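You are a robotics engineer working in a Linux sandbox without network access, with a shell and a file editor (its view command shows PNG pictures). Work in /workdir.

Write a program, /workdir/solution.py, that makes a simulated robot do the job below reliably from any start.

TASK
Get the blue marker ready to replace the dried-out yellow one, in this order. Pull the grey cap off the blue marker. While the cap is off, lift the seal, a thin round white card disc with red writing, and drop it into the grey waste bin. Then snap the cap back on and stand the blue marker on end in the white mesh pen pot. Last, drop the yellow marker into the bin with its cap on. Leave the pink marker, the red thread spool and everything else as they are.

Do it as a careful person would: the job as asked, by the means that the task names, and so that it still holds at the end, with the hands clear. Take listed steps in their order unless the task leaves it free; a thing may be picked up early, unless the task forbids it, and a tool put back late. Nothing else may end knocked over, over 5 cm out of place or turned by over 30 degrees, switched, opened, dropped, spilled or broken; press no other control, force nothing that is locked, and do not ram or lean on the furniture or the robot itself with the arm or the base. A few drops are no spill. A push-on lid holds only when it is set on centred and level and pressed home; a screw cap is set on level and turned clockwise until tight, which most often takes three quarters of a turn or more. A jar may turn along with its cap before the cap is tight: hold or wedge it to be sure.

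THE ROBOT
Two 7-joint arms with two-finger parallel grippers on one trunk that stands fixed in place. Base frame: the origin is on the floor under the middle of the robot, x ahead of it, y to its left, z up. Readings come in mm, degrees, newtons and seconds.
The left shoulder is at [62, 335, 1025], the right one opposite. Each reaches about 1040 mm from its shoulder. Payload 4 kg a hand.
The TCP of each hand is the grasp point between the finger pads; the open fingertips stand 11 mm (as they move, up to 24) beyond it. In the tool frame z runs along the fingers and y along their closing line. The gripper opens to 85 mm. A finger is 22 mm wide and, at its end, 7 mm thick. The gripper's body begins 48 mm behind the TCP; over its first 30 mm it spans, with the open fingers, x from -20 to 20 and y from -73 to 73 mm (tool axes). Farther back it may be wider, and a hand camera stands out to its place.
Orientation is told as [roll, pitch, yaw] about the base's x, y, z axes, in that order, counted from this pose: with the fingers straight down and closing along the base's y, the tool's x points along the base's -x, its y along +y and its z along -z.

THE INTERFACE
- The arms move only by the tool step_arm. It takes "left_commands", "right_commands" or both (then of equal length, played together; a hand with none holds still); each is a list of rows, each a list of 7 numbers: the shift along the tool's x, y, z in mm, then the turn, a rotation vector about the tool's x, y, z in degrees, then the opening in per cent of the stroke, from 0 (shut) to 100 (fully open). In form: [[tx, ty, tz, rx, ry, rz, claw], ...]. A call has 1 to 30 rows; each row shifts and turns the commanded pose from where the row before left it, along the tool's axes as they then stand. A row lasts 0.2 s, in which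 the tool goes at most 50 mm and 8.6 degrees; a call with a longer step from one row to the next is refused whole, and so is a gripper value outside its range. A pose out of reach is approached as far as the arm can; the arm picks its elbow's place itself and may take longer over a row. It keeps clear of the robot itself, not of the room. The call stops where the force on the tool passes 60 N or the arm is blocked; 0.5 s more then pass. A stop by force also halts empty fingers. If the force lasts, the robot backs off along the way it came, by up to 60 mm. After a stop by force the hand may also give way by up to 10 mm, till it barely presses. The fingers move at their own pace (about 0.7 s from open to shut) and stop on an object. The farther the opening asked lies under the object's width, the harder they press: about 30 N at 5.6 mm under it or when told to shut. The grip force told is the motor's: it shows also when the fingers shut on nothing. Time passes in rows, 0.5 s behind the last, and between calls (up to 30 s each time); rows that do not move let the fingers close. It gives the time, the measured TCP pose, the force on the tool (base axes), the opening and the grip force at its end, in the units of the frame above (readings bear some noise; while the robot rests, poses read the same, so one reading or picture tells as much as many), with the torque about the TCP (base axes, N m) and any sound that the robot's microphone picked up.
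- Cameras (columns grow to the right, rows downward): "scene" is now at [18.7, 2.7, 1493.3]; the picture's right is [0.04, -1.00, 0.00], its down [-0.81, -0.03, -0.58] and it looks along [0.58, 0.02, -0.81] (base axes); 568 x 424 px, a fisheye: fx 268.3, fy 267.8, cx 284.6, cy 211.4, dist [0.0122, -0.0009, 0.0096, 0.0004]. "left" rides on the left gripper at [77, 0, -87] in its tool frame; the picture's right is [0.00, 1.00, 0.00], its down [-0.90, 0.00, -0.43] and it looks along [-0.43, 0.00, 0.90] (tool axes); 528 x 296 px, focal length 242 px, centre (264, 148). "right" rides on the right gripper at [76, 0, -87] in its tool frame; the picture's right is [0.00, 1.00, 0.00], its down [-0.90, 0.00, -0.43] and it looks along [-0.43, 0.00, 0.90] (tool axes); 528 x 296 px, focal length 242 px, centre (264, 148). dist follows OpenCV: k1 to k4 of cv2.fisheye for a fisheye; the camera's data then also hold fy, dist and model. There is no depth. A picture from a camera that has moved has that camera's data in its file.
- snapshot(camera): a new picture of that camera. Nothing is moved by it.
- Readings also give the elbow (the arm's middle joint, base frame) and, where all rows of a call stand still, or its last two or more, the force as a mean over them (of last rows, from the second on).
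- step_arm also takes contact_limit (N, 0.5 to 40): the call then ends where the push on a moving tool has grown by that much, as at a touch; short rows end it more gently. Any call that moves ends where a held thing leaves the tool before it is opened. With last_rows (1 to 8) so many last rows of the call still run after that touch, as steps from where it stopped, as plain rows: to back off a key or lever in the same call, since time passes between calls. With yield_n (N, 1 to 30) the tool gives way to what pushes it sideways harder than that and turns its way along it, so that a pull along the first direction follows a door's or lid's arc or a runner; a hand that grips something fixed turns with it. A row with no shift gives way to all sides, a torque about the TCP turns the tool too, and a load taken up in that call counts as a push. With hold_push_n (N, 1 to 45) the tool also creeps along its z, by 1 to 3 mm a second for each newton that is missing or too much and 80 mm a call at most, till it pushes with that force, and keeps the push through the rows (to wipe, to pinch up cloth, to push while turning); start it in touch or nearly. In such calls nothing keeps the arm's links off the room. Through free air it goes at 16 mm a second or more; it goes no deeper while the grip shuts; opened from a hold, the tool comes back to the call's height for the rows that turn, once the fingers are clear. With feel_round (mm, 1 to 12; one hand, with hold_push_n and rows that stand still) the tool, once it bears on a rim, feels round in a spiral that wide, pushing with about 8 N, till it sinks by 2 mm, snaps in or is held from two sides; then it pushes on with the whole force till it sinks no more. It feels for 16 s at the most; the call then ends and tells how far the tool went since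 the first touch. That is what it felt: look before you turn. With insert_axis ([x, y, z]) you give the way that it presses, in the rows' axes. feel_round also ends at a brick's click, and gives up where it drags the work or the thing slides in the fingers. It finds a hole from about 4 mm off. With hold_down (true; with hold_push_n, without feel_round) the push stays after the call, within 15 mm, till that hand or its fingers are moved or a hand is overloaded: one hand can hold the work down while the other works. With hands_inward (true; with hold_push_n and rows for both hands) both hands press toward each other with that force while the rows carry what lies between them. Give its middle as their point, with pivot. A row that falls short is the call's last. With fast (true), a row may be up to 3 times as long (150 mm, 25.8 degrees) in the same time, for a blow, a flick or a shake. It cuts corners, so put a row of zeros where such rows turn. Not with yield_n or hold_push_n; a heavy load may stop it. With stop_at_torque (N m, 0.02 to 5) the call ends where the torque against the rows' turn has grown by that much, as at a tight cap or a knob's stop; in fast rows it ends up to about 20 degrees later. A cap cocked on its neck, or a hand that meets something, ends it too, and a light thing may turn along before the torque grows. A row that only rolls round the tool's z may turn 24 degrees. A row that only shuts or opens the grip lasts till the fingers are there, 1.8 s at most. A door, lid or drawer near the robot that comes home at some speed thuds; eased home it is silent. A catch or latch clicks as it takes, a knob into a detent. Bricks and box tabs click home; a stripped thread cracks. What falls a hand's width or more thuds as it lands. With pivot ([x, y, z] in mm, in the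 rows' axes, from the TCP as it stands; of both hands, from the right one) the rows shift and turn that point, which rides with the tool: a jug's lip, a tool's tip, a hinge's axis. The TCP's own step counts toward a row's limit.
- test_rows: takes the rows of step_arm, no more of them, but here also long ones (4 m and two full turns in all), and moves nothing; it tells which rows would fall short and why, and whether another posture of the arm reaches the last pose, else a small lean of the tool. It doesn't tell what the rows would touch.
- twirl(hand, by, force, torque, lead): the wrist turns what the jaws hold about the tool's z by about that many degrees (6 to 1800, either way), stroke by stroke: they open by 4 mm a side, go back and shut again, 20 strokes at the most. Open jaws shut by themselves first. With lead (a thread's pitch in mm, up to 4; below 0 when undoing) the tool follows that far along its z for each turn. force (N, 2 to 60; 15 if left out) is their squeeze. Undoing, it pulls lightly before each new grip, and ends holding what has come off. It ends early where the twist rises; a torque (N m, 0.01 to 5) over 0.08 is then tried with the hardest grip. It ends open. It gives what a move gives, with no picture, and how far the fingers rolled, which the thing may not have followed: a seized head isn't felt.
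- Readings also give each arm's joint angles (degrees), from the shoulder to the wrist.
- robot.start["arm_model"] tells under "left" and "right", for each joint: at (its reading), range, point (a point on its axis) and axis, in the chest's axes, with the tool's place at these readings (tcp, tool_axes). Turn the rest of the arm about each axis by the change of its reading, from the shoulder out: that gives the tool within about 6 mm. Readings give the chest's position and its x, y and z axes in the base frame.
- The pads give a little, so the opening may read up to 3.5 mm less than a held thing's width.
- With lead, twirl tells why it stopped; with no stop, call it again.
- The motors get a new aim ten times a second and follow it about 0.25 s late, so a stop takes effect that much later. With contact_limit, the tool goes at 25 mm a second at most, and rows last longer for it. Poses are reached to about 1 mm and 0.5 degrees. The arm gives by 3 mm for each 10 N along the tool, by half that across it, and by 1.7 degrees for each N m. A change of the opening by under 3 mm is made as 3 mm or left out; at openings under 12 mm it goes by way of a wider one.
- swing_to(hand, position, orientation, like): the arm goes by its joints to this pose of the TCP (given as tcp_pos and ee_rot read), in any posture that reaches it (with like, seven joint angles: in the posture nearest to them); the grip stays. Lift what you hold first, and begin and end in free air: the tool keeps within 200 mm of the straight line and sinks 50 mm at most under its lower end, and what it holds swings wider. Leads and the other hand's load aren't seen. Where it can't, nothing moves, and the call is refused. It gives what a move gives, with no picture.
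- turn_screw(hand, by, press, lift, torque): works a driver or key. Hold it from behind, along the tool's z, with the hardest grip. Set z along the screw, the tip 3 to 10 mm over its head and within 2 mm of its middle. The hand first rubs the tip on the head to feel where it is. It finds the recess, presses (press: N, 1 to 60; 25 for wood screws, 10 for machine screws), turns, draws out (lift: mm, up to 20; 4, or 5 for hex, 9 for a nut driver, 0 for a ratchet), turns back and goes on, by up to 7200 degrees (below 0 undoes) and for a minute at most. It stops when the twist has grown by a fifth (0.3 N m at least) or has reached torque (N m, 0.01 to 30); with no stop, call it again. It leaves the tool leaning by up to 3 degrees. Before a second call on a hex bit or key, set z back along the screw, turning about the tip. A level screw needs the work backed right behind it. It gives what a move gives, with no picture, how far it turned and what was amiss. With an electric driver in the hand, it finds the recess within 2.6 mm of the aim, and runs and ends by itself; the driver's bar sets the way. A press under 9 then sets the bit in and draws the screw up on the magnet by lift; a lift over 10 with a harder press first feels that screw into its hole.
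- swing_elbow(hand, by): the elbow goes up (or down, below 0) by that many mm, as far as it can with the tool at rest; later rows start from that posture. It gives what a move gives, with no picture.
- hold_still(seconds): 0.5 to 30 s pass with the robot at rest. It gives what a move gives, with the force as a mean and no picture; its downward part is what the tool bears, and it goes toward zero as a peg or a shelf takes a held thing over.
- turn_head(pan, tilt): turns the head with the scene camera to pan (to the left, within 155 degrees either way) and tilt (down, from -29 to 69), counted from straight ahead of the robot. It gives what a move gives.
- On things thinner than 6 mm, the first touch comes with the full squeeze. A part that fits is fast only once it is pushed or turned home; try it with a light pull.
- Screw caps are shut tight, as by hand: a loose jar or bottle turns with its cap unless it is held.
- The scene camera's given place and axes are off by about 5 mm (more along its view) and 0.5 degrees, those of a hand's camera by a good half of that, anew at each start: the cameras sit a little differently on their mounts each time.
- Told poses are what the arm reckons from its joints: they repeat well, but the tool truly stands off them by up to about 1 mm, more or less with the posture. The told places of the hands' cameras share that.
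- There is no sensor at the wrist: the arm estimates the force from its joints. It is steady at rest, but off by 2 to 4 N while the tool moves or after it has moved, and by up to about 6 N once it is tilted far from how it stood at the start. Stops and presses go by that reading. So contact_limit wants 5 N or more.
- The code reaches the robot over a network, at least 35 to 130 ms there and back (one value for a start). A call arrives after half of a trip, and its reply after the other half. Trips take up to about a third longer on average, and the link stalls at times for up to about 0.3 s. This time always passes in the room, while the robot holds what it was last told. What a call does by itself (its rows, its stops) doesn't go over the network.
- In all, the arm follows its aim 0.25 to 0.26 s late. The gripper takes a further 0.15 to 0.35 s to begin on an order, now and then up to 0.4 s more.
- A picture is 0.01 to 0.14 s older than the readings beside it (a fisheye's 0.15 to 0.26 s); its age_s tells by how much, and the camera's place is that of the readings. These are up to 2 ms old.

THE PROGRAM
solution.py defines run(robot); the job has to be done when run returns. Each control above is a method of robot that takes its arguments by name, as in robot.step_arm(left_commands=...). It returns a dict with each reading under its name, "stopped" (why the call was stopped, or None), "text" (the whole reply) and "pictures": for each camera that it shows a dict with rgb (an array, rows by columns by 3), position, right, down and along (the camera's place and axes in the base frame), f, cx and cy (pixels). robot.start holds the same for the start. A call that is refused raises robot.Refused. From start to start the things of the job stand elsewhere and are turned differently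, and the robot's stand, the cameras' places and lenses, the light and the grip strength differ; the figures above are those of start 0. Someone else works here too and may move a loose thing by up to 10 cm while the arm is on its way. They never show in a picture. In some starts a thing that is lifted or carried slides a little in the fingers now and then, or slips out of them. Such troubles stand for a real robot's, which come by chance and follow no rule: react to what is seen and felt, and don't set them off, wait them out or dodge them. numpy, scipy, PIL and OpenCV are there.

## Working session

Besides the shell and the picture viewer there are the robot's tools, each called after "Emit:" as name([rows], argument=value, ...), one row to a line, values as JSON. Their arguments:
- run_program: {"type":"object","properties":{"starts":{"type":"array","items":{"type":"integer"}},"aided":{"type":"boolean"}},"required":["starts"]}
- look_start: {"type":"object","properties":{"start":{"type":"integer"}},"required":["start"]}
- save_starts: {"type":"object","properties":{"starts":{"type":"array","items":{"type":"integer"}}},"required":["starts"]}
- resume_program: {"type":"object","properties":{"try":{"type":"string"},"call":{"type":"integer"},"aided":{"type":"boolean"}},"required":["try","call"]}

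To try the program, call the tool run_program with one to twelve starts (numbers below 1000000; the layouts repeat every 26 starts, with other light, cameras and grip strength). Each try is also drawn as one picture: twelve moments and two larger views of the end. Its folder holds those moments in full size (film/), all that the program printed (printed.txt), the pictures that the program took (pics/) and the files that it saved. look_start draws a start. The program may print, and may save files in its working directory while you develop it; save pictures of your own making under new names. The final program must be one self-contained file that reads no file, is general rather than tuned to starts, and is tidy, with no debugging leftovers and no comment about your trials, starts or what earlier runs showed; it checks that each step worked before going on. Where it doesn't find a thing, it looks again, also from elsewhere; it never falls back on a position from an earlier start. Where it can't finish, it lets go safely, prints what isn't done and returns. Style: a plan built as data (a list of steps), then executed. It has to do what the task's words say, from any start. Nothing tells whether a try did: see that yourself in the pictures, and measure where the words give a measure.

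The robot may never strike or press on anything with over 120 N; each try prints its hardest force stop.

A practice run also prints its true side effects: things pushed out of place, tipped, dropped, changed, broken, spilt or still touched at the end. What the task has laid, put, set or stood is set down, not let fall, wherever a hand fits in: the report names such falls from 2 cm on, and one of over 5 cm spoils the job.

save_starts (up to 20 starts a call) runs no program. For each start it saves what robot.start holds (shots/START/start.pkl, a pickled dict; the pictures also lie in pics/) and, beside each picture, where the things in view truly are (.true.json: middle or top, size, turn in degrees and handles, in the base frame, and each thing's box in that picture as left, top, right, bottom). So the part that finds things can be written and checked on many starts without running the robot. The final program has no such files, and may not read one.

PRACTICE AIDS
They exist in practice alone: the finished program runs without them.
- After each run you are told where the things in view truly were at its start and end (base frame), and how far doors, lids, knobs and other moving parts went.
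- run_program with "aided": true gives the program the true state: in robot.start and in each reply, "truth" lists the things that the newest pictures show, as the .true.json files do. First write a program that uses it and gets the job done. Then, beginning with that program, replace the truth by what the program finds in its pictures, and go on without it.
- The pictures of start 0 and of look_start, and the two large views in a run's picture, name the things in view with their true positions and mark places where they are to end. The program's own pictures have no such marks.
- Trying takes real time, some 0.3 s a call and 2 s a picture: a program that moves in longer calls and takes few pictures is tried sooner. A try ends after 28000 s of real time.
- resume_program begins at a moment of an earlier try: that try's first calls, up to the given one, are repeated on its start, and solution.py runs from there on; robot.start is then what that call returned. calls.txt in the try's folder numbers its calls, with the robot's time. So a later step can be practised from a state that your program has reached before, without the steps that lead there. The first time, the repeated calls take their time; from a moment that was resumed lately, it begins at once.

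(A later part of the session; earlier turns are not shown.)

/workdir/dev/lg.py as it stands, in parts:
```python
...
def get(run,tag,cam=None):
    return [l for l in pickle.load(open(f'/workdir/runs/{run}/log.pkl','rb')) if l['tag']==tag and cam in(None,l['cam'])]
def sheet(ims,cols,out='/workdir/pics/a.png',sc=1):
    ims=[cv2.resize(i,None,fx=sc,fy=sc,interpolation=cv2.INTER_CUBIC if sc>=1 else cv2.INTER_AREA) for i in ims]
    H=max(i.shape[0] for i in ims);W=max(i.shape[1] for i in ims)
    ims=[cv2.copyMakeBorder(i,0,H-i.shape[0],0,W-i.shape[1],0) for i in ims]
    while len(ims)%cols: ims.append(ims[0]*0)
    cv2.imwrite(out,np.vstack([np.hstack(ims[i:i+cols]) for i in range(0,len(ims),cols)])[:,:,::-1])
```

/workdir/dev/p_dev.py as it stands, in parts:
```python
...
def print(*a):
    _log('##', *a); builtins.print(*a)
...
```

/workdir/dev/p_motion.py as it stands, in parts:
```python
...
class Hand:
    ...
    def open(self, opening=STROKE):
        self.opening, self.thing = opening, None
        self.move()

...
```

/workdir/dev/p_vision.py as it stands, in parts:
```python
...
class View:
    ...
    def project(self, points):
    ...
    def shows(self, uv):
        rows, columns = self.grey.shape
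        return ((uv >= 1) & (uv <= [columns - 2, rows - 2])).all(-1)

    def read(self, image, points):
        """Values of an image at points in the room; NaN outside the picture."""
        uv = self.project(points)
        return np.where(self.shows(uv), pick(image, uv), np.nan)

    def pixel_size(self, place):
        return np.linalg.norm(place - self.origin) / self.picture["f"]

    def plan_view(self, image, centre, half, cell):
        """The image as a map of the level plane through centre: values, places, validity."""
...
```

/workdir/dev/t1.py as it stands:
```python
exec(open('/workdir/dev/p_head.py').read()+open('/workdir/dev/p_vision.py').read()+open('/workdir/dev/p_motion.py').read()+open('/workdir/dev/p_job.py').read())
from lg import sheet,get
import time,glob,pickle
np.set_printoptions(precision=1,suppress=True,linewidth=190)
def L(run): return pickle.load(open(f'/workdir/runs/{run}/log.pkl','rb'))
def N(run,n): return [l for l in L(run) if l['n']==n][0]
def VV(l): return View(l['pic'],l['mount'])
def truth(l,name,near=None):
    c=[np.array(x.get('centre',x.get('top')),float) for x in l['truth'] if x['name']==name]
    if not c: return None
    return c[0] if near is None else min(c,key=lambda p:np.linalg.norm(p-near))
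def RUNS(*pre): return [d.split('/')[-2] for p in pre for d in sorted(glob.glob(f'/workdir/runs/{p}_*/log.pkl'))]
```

Emit:
run_program(starts=[104,120,121,122,123,124,125,126,127,128], aided=true)

```text
start 104: the program ran to its end; ended at 323 s after 276 calls; force stops 0; side effects: none; picture: runs/017_start104/film.png
truly, at the start (base frame, mm): marker middle [650.0, -152.0, 768.0], turned -90.0 degrees; round greeting topper middle [650.0, -10.0, 803.0], turned -90.0 degrees; pen pot top [545.0, -432.0, 764.0], turned -119.0 degrees; marker middle [630.0, 88.0, 768.0], turned -90.0 degrees
truly, at the end (base frame, mm): marker middle [546.0, -434.0, 829.0], turned 99.0 degrees; round greeting topper middle [589.0, 299.0, 764.0], turned -80.0 degrees; bin top [610.0, 300.0, 764.0], turned -90.0 degrees; pen pot top [545.0, -432.0, 764.0], turned -119.0 degrees; marker middle [635.0, 293.0, 772.0], turned -5.0 degrees; marker cap middle [546.0, -434.0, 886.0], turned 99.0 degrees; waste bin middle [610.0, 300.0, 895.0], turned -90.0 degrees; pen pot middle [545.0, -432.0, 809.0], turned -119.0 degrees
truly, parts that move: gift box lip turns from 0 (shut) to 36 (open) degrees: -0 at the start, -0 to -0 on the way, -0 at the end; tapered flap turns from 90 (shut) to -2 (open) degrees: -2 at the start, -2 to -2 on the way, -2 at the end; gift box side turns from 0 (shut) to 10 (open) degrees: 0 at the start, 0 to 0 on the way, 0 at the end; square flap turns from 90 (shut) to 6 (open) degrees: 6 at the start, 6 to 6 on the way, 6 at the end; rhinestone pack end turns from -30 (shut) to 30 (open) degrees: 16.5 at the start, 16.5 to 16.5 on the way, 16.5 at the end; gift box lip turns from 0 (shut) to 36 (open) degrees: -0 at the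 start, -0 to -0 on the way, -0 at the end; gift box lip turns from 0 (shut) to 36 (open) degrees: -0 at the start, -0 to -0 on the way, -0 at the end; card blank front turns from 0 (shut) to 150 (open) degrees: 30 at the start, 30 to 30 on the way, 30 at the end
FAULT ['drop', 'seal', 9]
Could not drop the seal into the bin: INJECTED: the held thing left the tool.
Could not drop the seal into the bin: stopped in row 3 (left hand): the held thing left the tool; the commanded pose is now the measured one.
Could not drop the seal into the bin: stopped in row 3 (left hand): the held thing left the tool; the commanded pose is now the measured one.
Could not stand the blue marker in the pen pot: stopped in row 3 (right hand): the held thing left the tool; the commanded pose is now the measured one.
The job is done.

start 120: the program ran to its end; ended at 130 s after 100 calls; force stops 0; side effects: none; picture: runs/017_start120/film.png
truly, at the start (base frame, mm): marker middle [600.0, -202.0, 768.0], turned -90.0 degrees; round greeting topper middle [600.0, -60.0, 803.0], turned -90.0 degrees; pen pot top [670.0, -436.0, 764.0], turned 163.0 degrees; marker middle [580.0, 38.0, 768.0], turned -90.0 degrees; waste bin middle [560.0, 250.0, 895.0], turned -90.0 degrees
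truly, at the end (base frame, mm): marker middle [600.0, -202.0, 768.0], turned -90.0 degrees; round greeting topper middle [560.0, -59.0, 760.0], turned -80.0 degrees; pen pot top [670.0, -436.0, 764.0], turned 163.0 degrees; marker middle [580.0, 38.0, 768.0], turned -90.0 degrees; waste bin middle [560.0, 250.0, 895.0], turned -90.0 degrees; pen pot middle [670.0, -436.0, 809.0], turned 163.0 degrees; marker cap middle [600.0, -309.0, 768.0], turned -90.0 degrees
truly, parts that move: gift box lip turns from 0 (shut) to 36 (open) degrees: -0 at the start, -0 to -0 on the way, -0 at the end; tapered flap turns from 90 (shut) to -2 (open) degrees: -2 at the start, -2 to -2 on the way, -2 at the end; gift box side turns from 0 (shut) to 10 (open) degrees: 0 at the start, 0 to 0 on the way, 0 at the end; square flap turns from 90 (shut) to 6 (open) degrees: 6 at the start, 6 to 6 on the way, 6 at the end; rhinestone pack end turns from -30 (shut) to 30 (open) degrees: 16.5 at the start, 16.5 to 16.5 on the way, 16.5 at the end; gift box lip turns from 0 (shut) to 36 (open) degrees: -0 at the start, -0 to -0 on the way, -0 at the end; gift box lip turns from 0 (shut) to 36 (open) degrees: -0 at the start, -0 to -0 on the way, -0 at the end
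FAULT ['drop', 'seal', 3]
Could not drop the seal into the bin: INJECTED: the held thing left the tool.
Could not drop the seal into the bin: the left hand finds no clear way.
Could not drop the seal into the bin: the left hand finds no clear way.
Could not drop the seal into the bin: the left hand finds no clear way.
Could not drop the seal into the bin: the left hand finds no clear way.
Not done: drop the seal into the bin; snap the cap back on; stand the blue marker in the pen pot; drop the yellow marker into the bin.

start 121: the program ran to its end; ended at 176 s after 161 calls; force stops 0; side effects: none; picture: runs/017_start121/film.png
truly, at the start (base frame, mm): marker middle [650.0, -202.0, 768.0], turned -90.0 degrees; round greeting topper middle [650.0, -60.0, 803.0], turned -90.0 degrees; pen pot top [592.0, -458.0, 764.0], turned -112.0 degrees; marker middle [630.0, 38.0, 768.0], turned -90.0 degrees; waste bin middle [581.0, 261.0, 895.0], turned 95.0 degrees
truly, at the end (base frame, mm): marker middle [596.0, -459.0, 829.0], turned 51.0 degrees; round greeting topper middle [546.0, 262.0, 764.0], turned -107.0 degrees; bin top [581.0, 261.0, 764.0], turned 95.0 degrees; marker middle [576.0, 252.0, 772.0], turned -12.0 degrees; marker cap middle [596.0, -459.0, 886.0], turned 51.0 degrees; waste bin middle [581.0, 261.0, 895.0], turned 95.0 degrees; pen pot middle [592.0, -458.0, 809.0], turned -112.0 degrees
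truly, parts that move: gift box lip turns from 0 (shut) to 36 (open) degrees: -0 at the start, -0 to -0 on the way, -0 at the end; tapered flap turns from 90 (shut) to -2 (open) degrees: -2 at the start, -2 to -2 on the way, -2 at the end; rhinestone pack end turns from -30 (shut) to 30 (open) degrees: 16.5 at the start, 16.5 to 16.5 on the way, 16.5 at the end; gift box lip turns from 0 (shut) to 36 (open) degrees: -0 at the start, -0 to -0 on the way, -0 at the end; gift box lip turns from 0 (shut) to 36 (open) degrees: -0 at the start, -0 to -0 on the way, -0 at the end; gift box side turns from 0 (shut) to 10 (open) degrees: 0 at the start, 0 to 0 on the way, 0 at the end; card blank front turns from 0 (shut) to 150 (open) degrees: 30 at the start, 30 to 30 on the way, 30 at the end
FAULT ['drop', 'seal', 21]
Could not drop the seal into the bin: INJECTED: the held thing left the tool.
Could not stand the blue marker in the pen pot: stopped in row 4 (right hand): the held thing left the tool; the commanded pose is now the measured one.
The job is done.

start 122: the program ran to its end; ended at 243 s after 209 calls; force stops 0; side effects: none; picture: runs/017_start122/film.png
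truly, at the start (base frame, mm): marker middle [550.0, -152.0, 768.0], turned -90.0 degrees; round greeting topper middle [550.0, -10.0, 803.0], turned -90.0 degrees; pen pot top [500.0, -533.0, 764.0], turned -116.0 degrees; marker middle [530.0, 88.0, 768.0], turned -90.0 degrees; waste bin middle [521.0, 325.0, 895.0], turned -96.0 degrees
truly, at the end (base frame, mm): marker middle [549.0, -152.0, 768.0], turned -90.0 degrees; round greeting topper middle [517.0, 0.0, 769.0], turned -85.0 degrees; bin top [521.0, 325.0, 764.0], turned -96.0 degrees; pen pot top [500.0, -533.0, 764.0], turned -116.0 degrees; marker middle [530.0, 88.0, 768.0], turned -141.0 degrees; waste bin middle [521.0, 325.0, 895.0], turned -96.0 degrees; pen pot middle [500.0, -533.0, 809.0], turned -116.0 degrees; marker cap middle [548.0, -259.0, 768.0], turned -90.0 degrees; glue cap middle [690.0, 165.0, 861.0], turned -70.0 degrees
truly, parts that move: gift box lip turns from 0 (shut) to 36 (open) degrees: -0 at the start, -0 to -0 on the way, -0 at the end; tapered flap turns from 90 (shut) to -2 (open) degrees: -2 at the start, -2 to -2 on the way, -2 at the end; gift box side turns from 0 (shut) to 10 (open) degrees: 0 at the start, 0 to 0 on the way, 0 at the end; square flap turns from 90 (shut) to 6 (open) degrees: 6 at the start, 6 to 6 on the way, 6 at the end; rhinestone pack end turns from -30 (shut) to 30 (open) degrees: 16.5 at the start, 16.5 to 16.5 on the way, 16.5 at the end; gift box lip turns from 0 (shut) to 36 (open) degrees: -0 at the start, -0 to -0 on the way, -0 at the end; gift box lip turns from 0 (shut) to 36 (open) degrees: -0 at the start, -0 to -0 on the way, -0 at the end
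FAULT ['drop', 'seal', 5]
Could not drop the seal into the bin: INJECTED: the held thing left the tool.
Could not drop the seal into the bin: the seal is nowhere to be seen.
Could not drop the seal into the bin: the seal is nowhere to be seen.
Could not drop the seal into the bin: the seal is nowhere to be seen.
Could not drop the seal into the bin: the seal is nowhere to be seen.
Not done: drop the seal into the bin; snap the cap back on; stand the blue marker in the pen pot; drop the yellow marker into the bin.

start 123: the program ran to its end; ended at 213 s after 190 calls; force stops 0; side effects: none; picture: runs/017_start123/film.png
truly, at the start (base frame, mm): marker middle [600.0, -152.0, 768.0], turned -90.0 degrees; round greeting topper middle [600.0, -10.0, 803.0], turned -90.0 degrees; pen pot top [590.0, -502.0, 764.0], turned -109.0 degrees; marker middle [580.0, 88.0, 768.0], turned -90.0 degrees; waste bin middle [560.0, 300.0, 895.0], turned -90.0 degrees
truly, at the end (base frame, mm): marker middle [594.0, -503.0, 829.0], turned 92.0 degrees; round greeting topper middle [543.0, 303.0, 764.0], turned -107.0 degrees; bin top [560.0, 300.0, 764.0], turned -90.0 degrees; pen pot top [590.0, -502.0, 764.0], turned -109.0 degrees; marker middle [604.0, 298.0, 772.0], turned 170.0 degrees; marker cap middle [594.0, -503.0, 886.0], turned 93.0 degrees; waste bin middle [560.0, 300.0, 895.0], turned -90.0 degrees; pen pot middle [590.0, -502.0, 809.0], turned -109.0 degrees
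truly, parts that move: gift box lip turns from 0 (shut) to 36 (open) degrees: -0 at the start, -0 to -0 on the way, -0 at the end; tapered flap turns from 90 (shut) to -2 (open) degrees: -2 at the start, -2 to -2 on the way, -2 at the end; gift box side turns from 0 (shut) to 10 (open) degrees: 0 at the start, 0 to 0 on the way, 0 at the end; square flap turns from 90 (shut) to 6 (open) degrees: 6 at the start, 6 to 6 on the way, 6 at the end; rhinestone pack end turns from -30 (shut) to 30 (open) degrees: 16.5 at the start, 16.5 to 16.5 on the way, 16.5 at the end; gift box lip turns from 0 (shut) to 36 (open) degrees: -0 at the start, -0 to -0 on the way, -0 at the end; gift box lip turns from 0 (shut) to 36 (open) degrees: -0 at the start, -0 to -0 on the way, -0 at the end
FAULT ['drop', 'seal', 13]
Could not drop the seal into the bin: INJECTED: the held thing left the tool.
The job is done.

start 124: the program ran to its end; ended at 305 s after 270 calls; force stops 0; side effects: none; picture: runs/017_start124/film.png
truly, at the start (base frame, mm): marker middle [600.0, -102.0, 768.0], turned -90.0 degrees; round greeting topper middle [600.0, 40.0, 803.0], turned -90.0 degrees; pen pot top [628.0, -320.0, 764.0], turned 121.0 degrees; marker middle [580.0, 138.0, 768.0], turned -90.0 degrees
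truly, at the end (base frame, mm): marker middle [628.0, -321.0, 829.0], turned 111.0 degrees; round greeting topper middle [531.0, 394.0, 764.0], turned -53.0 degrees; bin top [568.0, 402.0, 764.0], turned 86.0 degrees; pen pot top [628.0, -320.0, 764.0], turned 121.0 degrees; marker middle [598.0, 416.0, 772.0], turned 28.0 degrees; marker cap middle [628.0, -321.0, 886.0], turned 112.0 degrees; waste bin middle [568.0, 402.0, 895.0], turned 86.0 degrees; pen pot middle [628.0, -320.0, 809.0], turned 121.0 degrees
truly, parts that move: gift box lip turns from 0 (shut) to 36 (open) degrees: -0 at the start, -0 to -0 on the way, -0 at the end; tapered flap turns from 90 (shut) to -2 (open) degrees: -2 at the start, -2 to -2 on the way, -2 at the end; gift box side turns from 0 (shut) to 10 (open) degrees: 0 at the start, 0 to 0 on the way, 0 at the end; square flap turns from 90 (shut) to 6 (open) degrees: 6 at the start, 6 to 6 on the way, 6 at the end; rhinestone pack end turns from -30 (shut) to 30 (open) degrees: 16.5 at the start, 16.5 to 16.5 on the way, 16.5 at the end; gift box lip turns from 0 (shut) to 36 (open) degrees: -0 at the start, -0 to -0 on the way, -0 at the end; gift box lip turns from 0 (shut) to 36 (open) degrees: -0 at the start, -0 to -0 on the way, -0 at the end; card blank front turns from 0 (shut) to 150 (open) degrees: 30 at the start, 30 to 30 on the way, 30 at the end
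FAULT ['drop', 'seal', 16]
Could not drop the seal into the bin: INJECTED: the held thing left the tool.
Could not drop the seal into the bin: stopped in row 5 (left hand): the held thing left the tool; the commanded pose is now the measured one.
The job is done.

start 125: the program ran to its end; ended at 209 s after 188 calls; force stops 0; side effects: none; picture: runs/017_start125/film.png
truly, at the start (base frame, mm): marker middle [650.0, -152.0, 768.0], turned -90.0 degrees; round greeting topper middle [650.0, -10.0, 803.0], turned -90.0 degrees; pen pot top [543.0, -477.0, 764.0], turned 162.0 degrees; marker middle [630.0, 88.0, 768.0], turned -90.0 degrees
truly, at the end (base frame, mm): marker middle [546.0, -480.0, 829.0], turned 93.0 degrees; round greeting topper middle [576.0, 304.0, 764.0], turned -79.0 degrees; bin top [610.0, 300.0, 764.0], turned -90.0 degrees; pen pot top [543.0, -477.0, 764.0], turned 162.0 degrees; marker middle [627.0, 310.0, 772.0], turned -18.0 degrees; marker cap middle [546.0, -480.0, 886.0], turned 93.0 degrees; waste bin middle [610.0, 300.0, 895.0], turned -90.0 degrees; pen pot middle [543.0, -477.0, 809.0], turned 162.0 degrees
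truly, parts that move: gift box lip turns from 0 (shut) to 36 (open) degrees: -0 at the start, -0 to -0 on the way, -0 at the end; tapered flap turns from 90 (shut) to -2 (open) degrees: -2 at the start, -2 to -2 on the way, -2 at the end; gift box side turns from 0 (shut) to 10 (open) degrees: 0 at the start, 0 to 0 on the way, 0 at the end; square flap turns from 90 (shut) to 6 (open) degrees: 6 at the start, 6 to 6 on the way, 6 at the end; rhinestone pack end turns from -30 (shut) to 30 (open) degrees: 16.5 at the start, 16.5 to 16.5 on the way, 16.5 at the end; gift box lip turns from 0 (shut) to 36 (open) degrees: -0 at the start, -0 to -0 on the way, -0 at the end; gift box lip turns from 0 (shut) to 36 (open) degrees: -0 at the start, -0 to -0 on the way, -0 at the end; card blank front turns from 0 (shut) to 150 (open) degrees: 30 at the start, 30 to 30 on the way, 30 at the end
FAULT ['drop', 'seal', 5]
Could not drop the seal into the bin: INJECTED: the held thing left the tool.
The job is done.

start 126: the program ran to its end; ended at 155 s after 135 calls; force stops 0; side effects: none; picture: runs/017_start126/film.png
truly, at the start (base frame, mm): marker middle [650.0, -152.0, 768.0], turned -90.0 degrees; round greeting topper middle [650.0, -10.0, 803.0], turned -90.0 degrees; pen pot top [539.0, -407.0, 764.0], turned 145.0 degrees; marker middle [630.0, 88.0, 768.0], turned -90.0 degrees; waste bin middle [575.0, 297.0, 895.0], turned -90.0 degrees
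truly, at the end (base frame, mm): marker middle [651.0, -152.0, 768.0], turned -90.0 degrees; round greeting topper middle [600.0, -14.0, 760.0], turned -71.0 degrees; pen pot top [539.0, -407.0, 764.0], turned 145.0 degrees; marker middle [630.0, 88.0, 768.0], turned -90.0 degrees; waste bin middle [575.0, 297.0, 895.0], turned -90.0 degrees; pen pot middle [539.0, -407.0, 809.0], turned 145.0 degrees
truly, parts that move: gift box lip turns from 0 (shut) to 36 (open) degrees: -0 at the start, -0 to -0 on the way, -0 at the end; tapered flap turns from 90 (shut) to -2 (open) degrees: -2 at the start, -2 to -2 on the way, -2 at the end; gift box side turns from 0 (shut) to 10 (open) degrees: 0 at the start, 0 to 0 on the way, 0 at the end; square flap turns from 90 (shut) to 6 (open) degrees: 6 at the start, 6 to 6 on the way, 6 at the end; rhinestone pack end turns from -30 (shut) to 30 (open) degrees: 16.5 at the start, 16.5 to 16.5 on the way, 16.5 at the end; gift box lip turns from 0 (shut) to 36 (open) degrees: -0 at the start, -0 to -0 on the way, -0 at the end
FAULT ['drop', 'seal', 2]
Could not drop the seal into the bin: INJECTED: the held thing left the tool.
Could not drop the seal into the bin: the left hand finds no clear way.
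Could not drop the seal into the bin: the left hand finds no clear way.
Could not drop the seal into the bin: the left hand finds no clear way.
Could not drop the seal into the bin: the left hand finds no clear way.
Not done: drop the seal into the bin; snap the cap back on; stand the blue marker in the pen pot; drop the yellow marker into the bin.

start 127: the program ran to its end; ended at 200 s after 172 calls; force stops 0; side effects: topper on the floor; picture: runs/017_start127/film.png
truly, at the start (base frame, mm): marker middle [600.0, -152.0, 768.0], turned -90.0 degrees; round greeting topper middle [600.0, -10.0, 803.0], turned -90.0 degrees; pen pot top [621.0, -393.0, 764.0], turned -179.0 degrees; marker middle [580.0, 88.0, 768.0], turned -90.0 degrees; waste bin middle [567.0, 333.0, 895.0], turned 92.0 degrees
truly, at the end (base frame, mm): marker middle [542.0, -131.0, 768.0], turned -90.0 degrees; round greeting topper middle [138.0, 235.0, 0.0], turned -90.0 degrees; pen pot top [621.0, -393.0, 764.0], turned -179.0 degrees; marker middle [580.0, 88.0, 768.0], turned -90.0 degrees; waste bin middle [567.0, 333.0, 895.0], turned 92.0 degrees; pen pot middle [621.0, -393.0, 809.0], turned -179.0 degrees; marker cap middle [539.0, -238.0, 768.0], turned -90.0 degrees
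truly, parts that move: gift box lip turns from 0 (shut) to 36 (open) degrees: -0 at the start, -0 to -0 on the way, -0 at the end; tapered flap turns from 90 (shut) to -2 (open) degrees: -2 at the start, -2 to -2 on the way, -2 at the end; gift box side turns from 0 (shut) to 10 (open) degrees: 0 at the start, 0 to 0 on the way, 0 at the end; square flap turns from 90 (shut) to 6 (open) degrees: 6 at the start, 6 to 6 on the way, 6 at the end; rhinestone pack end turns from -30 (shut) to 30 (open) degrees: 16.5 at the start, 16.5 to 16.5 on the way, 16.5 at the end; gift box lip turns from 0 (shut) to 36 (open) degrees: -0 at the start, -0 to -0 on the way, -0 at the end; gift box lip turns from 0 (shut) to 36 (open) degrees: -0 at the start, -0 to -0 on the way, -0 at the end
FAULT ['drop', 'seal', 18]
Could not pull the cap off the blue marker: stopped in row 7 (left hand): the held thing left the tool; the commanded pose is now the measured one.
Could not drop the seal into the bin: INJECTED: the held thing left the tool.
Could not drop the seal into the bin: the seal is nowhere to be seen.
Could not drop the seal into the bin: the seal is nowhere to be seen.
Could not drop the seal into the bin: the seal is nowhere to be seen.
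Could not drop the seal into the bin: the seal is nowhere to be seen.
Not done: drop the seal into the bin; snap the cap back on; stand the blue marker in the pen pot; drop the yellow marker into the bin.

start 128: the program ran to its end; ended at 150 s after 132 calls; force stops 0; side effects: none; picture: runs/017_start128/film.png
truly, at the start (base frame, mm): marker middle [600.0, -102.0, 768.0], turned -90.0 degrees; round greeting topper middle [600.0, 40.0, 803.0], turned -90.0 degrees; pen pot top [553.0, -303.0, 764.0], turned -103.0 degrees; marker middle [580.0, 138.0, 768.0], turned -90.0 degrees
truly, at the end (base frame, mm): marker middle [692.0, -97.0, 768.0], turned -90.0 degrees; round greeting topper middle [565.0, 61.0, 770.0], turned -72.0 degrees; pen pot top [553.0, -303.0, 764.0], turned -103.0 degrees; marker middle [580.0, 138.0, 768.0], turned -139.0 degrees; waste bin middle [528.0, 464.0, 895.0], turned 79.0 degrees; pen pot middle [553.0, -303.0, 809.0], turned -103.0 degrees
truly, parts that move: gift box lip turns from 0 (shut) to 36 (open) degrees: -0 at the start, -0 to -0 on the way, -0 at the end; tapered flap turns from 90 (shut) to -2 (open) degrees: -2 at the start, -2 to -2 on the way, -2 at the end; gift box side turns from 0 (shut) to 10 (open) degrees: 0 at the start, 0 to 0 on the way, 0 at the end; square flap turns from 90 (shut) to 6 (open) degrees: 6 at the start, 6 to 6 on the way, 6 at the end; rhinestone pack end turns from -30 (shut) to 30 (open) degrees: 16.5 at the start, 16.5 to 16.5 on the way, 16.5 at the end; gift box lip turns from 0 (shut) to 36 (open) degrees: -0 at the start, -0 to -0 on the way, -0 at the end
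FAULT ['drop', 'seal', 20]
Could not drop the seal into the bin: INJECTED: the held thing left the tool.
Could not drop the seal into the bin: the left hand finds no clear way.
Could not drop the seal into the bin: the left hand finds no clear way.
Could not drop the seal into the bin: the left hand finds no clear way.
Could not drop the seal into the bin: the left hand finds no clear way.
Not done: drop the seal into the bin; snap the cap back on; stand the blue marker in the pen pot; drop the yellow marker into the bin.
```

```bash
cd /workdir/dev && for s in 120 126 128; do echo == $s; grep -A16 "INJECTED: the held thing left the tool\.$" ../runs/017_start$s/log.txt | grep "= \|test\|##" | cut -c1-160; grep "= sight\|= edge\|= locate" ../runs/017_start$s/log.txt | sed -n '8,12p' | cut -c1-100; done; cat > t20.py <<'E'
exec(open('t1.py').read())
ims=[]
for s,c in ((120,(560,-59)),(126,(600,-14)),(122,(517,0)),(128,(565,61))):
    ls=[l for l in L(f'017_start{s}') if l['cam']=='left' and l['tag'].startswith(('look_from','sight<look_at')) and l['n']>45]
    ls=sorted(ls,key=lambda l:VV(l).pixel_size(np.array([*c,760.])) + 10*(not VV(l).shows(VV(l).project(np.array([*c,760.])))))
    print(s,ls[0]['n'],ls[0]['tag'],[(t.get('tilt')) for t in ls[-1]['truth']+ls[0]['truth'] if 'topper' in t['name']])
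    v=VV(ls[0]); im,pl,va=v.plan_view(v.rgb,np.array([*c,765.]),(70,70),0.45); ims.append(np.clip(im,0,255).astype(np.uint8))
sheet(ims,4)
E
python t20.py
```

```text
== 120
## Could not drop the seal into the bin: INJECTED: the held thing left the tool.
   = sight  [ 559.6  249.  1030. ]
   = is_binned False 
   = locate  [559.3 -58.4 760. ]
   = locate  [559.3 -58.4 760. ]
   = sight  [560.5 -58.3 760. ]
   = edge 422.7897761453471
   = sight  [559.7 -58.5 760. ]
   = edge 423.4890144581515
== 126
## Could not drop the seal into the bin: INJECTED: the held thing left the tool.
   = sight  [ 575.6  294.8 1030. ]
   = is_binned False 
   = locate  [601.2 -15.6 760. ]
   = locate  [601.2 -15.6 760. ]
   = sight  [600.8 -14.7 760. ]
   = edge 472.0361789858248
   = sight  [601.2 -14.7 760. ]
   = edge 471.93798121104555
== 128
## Could not drop the seal into the bin: INJECTED: the held thing left the tool.
   = sight  [ 529.9  462.7 1030. ]
   = is_binned False 
   = locate  [567.4  63.9 760. ]
   = locate  [567.4  63.9 760. ]
   = sight  [566.   66.2 760. ]
   = edge 422.77097264065276
   = sight  [564.8  66.  760. ]
   = edge 422.05567852893034
120 66 sight<look_at_seal<free_seal [0, 0]
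126 116 sight<look_at_seal<free_seal [180, 180]
122 90 sight<look_at_seal<free_seal [158, 158]
128 61 sight<look_at_seal<free_seal [156, 0]
```

View /workdir/pics/a.png

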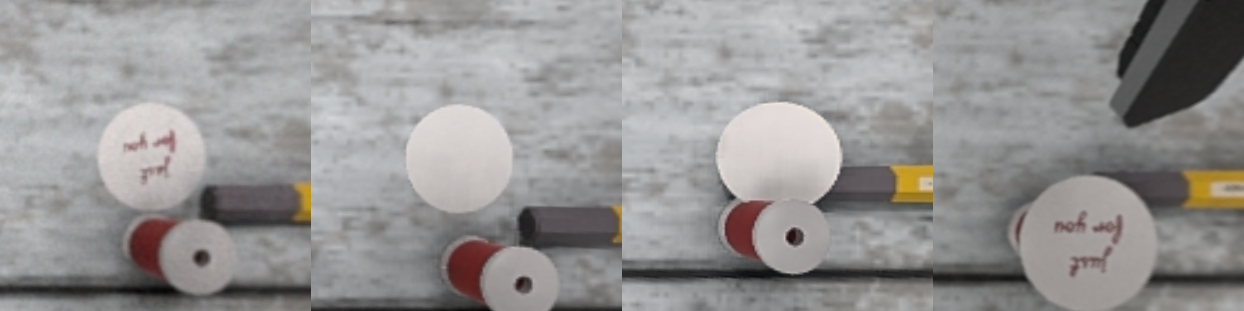

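```bash
cd /workdir/runs && for s in 104 121 124 127; do echo == $s; awk '/left the tool; the comm/ && !/^##/ {print prev2; print prev; print; n=0; want=1} want&&/snap.*(round gree|marker\[)/ {print; want=0} /^[0-9]+ [lr] /{prev2=prev; prev=$0}' 017_start$s/log.txt | sed 's/ F \[[^]]*\]//; s/ q \[[^]]*\]//; s/; the commanded.*//' | cut -c1-170; done; grep -h "hover_by_pot\|lower_into\|is_potted\|make_room\|set_down" 017_start121/log.txt | sed 's/ F \[[^]]*\]//; s/ q \[[^]]*\]//' | cut -c1-170 | tail -22
```

```text
== 104
105 l pinch_seal<bin_seal 111.6 [441.4 -12.9 778.3] w 38.1
106 l shut<pinch_seal<bin_seal 113.0 [441.2 -13.1 778.2] w 0.3
107 l pinch_seal<bin_seal 114.3 [441.1 -13.  818.1] w 0.0 stopped in row 3 (left hand): the held thing left the tool
116 snap left sight<hover_over_bin<is_binned round gree[481, -13, 760]/-76.0/0 marker cap[649, -260, 768]/22.0/90
141 l pinch_seal<bin_seal 160.9 [441.1 -13.6 777.7] w 38.4
142 l shut<pinch_seal<bin_seal 162.4 [441.  -13.5 777.7] w 0.3
143 l pinch_seal<bin_seal 163.7 [440.9 -13.1 818.2] w 0.0 stopped in row 3 (left hand): the held thing left the tool
171 snap left sight<hover_over_bin<drop_into_bin round gree[618, 300, 1088]/-91.0/80
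209 l travel<go_home<stand_in_pot 246.7 [ 480.5  300.3 1220.7] w 84.8
210 l swing_home<go_home<stand_in_pot 250.4 [ 479.6  300.1 1219.9] w 84.8
212 r travel<sight<hover_by_pot 251.8 [ 649.  -215.2  892. ] w 0.0 stopped in row 3 (right hand): the held thing left the tool
221 snap right sight<hover_by_pot<is_potted marker[651, -156, 768]/-89.0/90 marker cap[652, -213, 768]/-8.0/90
== 121
94 l travel<go_home<stand_in_pot 103.6 [ 479.9  300.5 1220.8] w 85.2
95 l swing_home<go_home<stand_in_pot 104.8 [ 480.   300.  1220.5] w 85.2
97 r travel<sight<hover_by_pot 106.3 [ 651.  -293.5  914.7] w 0.0 stopped in row 4 (right hand): the held thing left the tool
106 snap right sight<hover_by_pot<is_potted marker[655, -221, 768]/-2.0/90 marker cap[653, -278, 768]/-2.0/90
== 124
127 l shut<pinch_seal<bin_seal 147.2 [393.3 167.9 777.9] w 0.4
128 l pinch_seal<bin_seal 148.3 [393.4 168.2 818.8] w 0.4
129 l pinch_seal<bin_seal 150.4 [447.7 168.5 888.2] w 0.0 stopped in row 5 (left hand): the held thing left the tool
138 snap left sight<hover_over_bin<is_binned round gree[466, 177, 760]/-41.0/180
== 127
23 l take<make_room<uncap 20.7 [ 600.6 -149.4  785.1] w 38.0
24 l shut<take<make_room 22.1 [ 600.4 -149.5  786.1] w 15.5
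26 l travel<set_down<make_room 24.6 [ 540.9 -128.1  825.2] w 0.0 stopped in row 7 (left hand): the held thing left the tool
34 snap scene overview<locate<make_room marker[541, -131, 768]/-90.0/90
97 r travel<sight<hover_by_pot 106.3 [ 651.  -293.5  914.7] w 0.0 stopped in row 4 (right hand): the held thing left the tool; the commanded pose is now the measured one
105 r travel<sight<hover_by_pot 115.7 [ 660.4 -471.  1018.1] w 85.2
106 snap right sight<hover_by_pot<is_potted marker[655, -221, 768]/-2.0/90 marker cap[653, -278, 768]/-2.0/90
107 r is_potted<stand_in_pot 117.7 [ 582.9 -366.9  969. ] w 85.2
108 snap right is_potted<stand_in_pot
110 r travel<go_home<is_potted 120.6 [ 479.8 -399.9 1170.4] w 85.2
111 r swing_home<go_home<is_potted 121.6 [ 480.1 -399.5 1170. ] w 85.2
   = is_potted False 
113 snap scene overview<locate<make_room
115 snap scene overview<make_room<stand_in_pot
125 r travel<sight<hover_by_pot 134.7 [ 663.  -471.8 1018.7] w 15.6
126 snap right sight<hover_by_pot<lower_into_pot marker[659, -441, 962]/42.0/45 marker cap[664, -481, 1003]/42.0/45
127 snap right lower_into_pot<stand_in_pot
128 r lower_into_pot<stand_in_pot 136.7 [ 592.8 -439.6 1010.3] w 15.6
129 r lower_into_pot<stand_in_pot 139.8 [ 592.2 -439.9  945.4] w 15.6
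130 snap right lower_into_pot<stand_in_pot marker[595, -459, 884]/51.0/1 marker cap[595, -458, 941]/51.0/1
131 r lower_into_pot<stand_in_pot 142.2 [ 592.2 -440.2  903.1] w 15.6
132 r lower_into_pot<stand_in_pot 144.6 [ 592.6 -439.8  890.5] w 15.6 stopped in row 9 (right hand): the force on the tool changed by as much as was asked; the commanded 
133 r open<let_go<lower_into_pot 145.7 [ 592.5 -439.8  890.5] w 38.4
134 r let_go<lower_into_pot<stand_in_pot 147.1 [ 585.2 -381.3  930.1] w 38.4
135 r open<let_go<lower_into_pot 148.4 [ 585.3 -381.8  929.9] w 85.2
136 snap right lower_into_pot<stand_in_pot marker[596, -459, 829]/51.0/0 marker cap[596, -459, 886]/51.0/0
```

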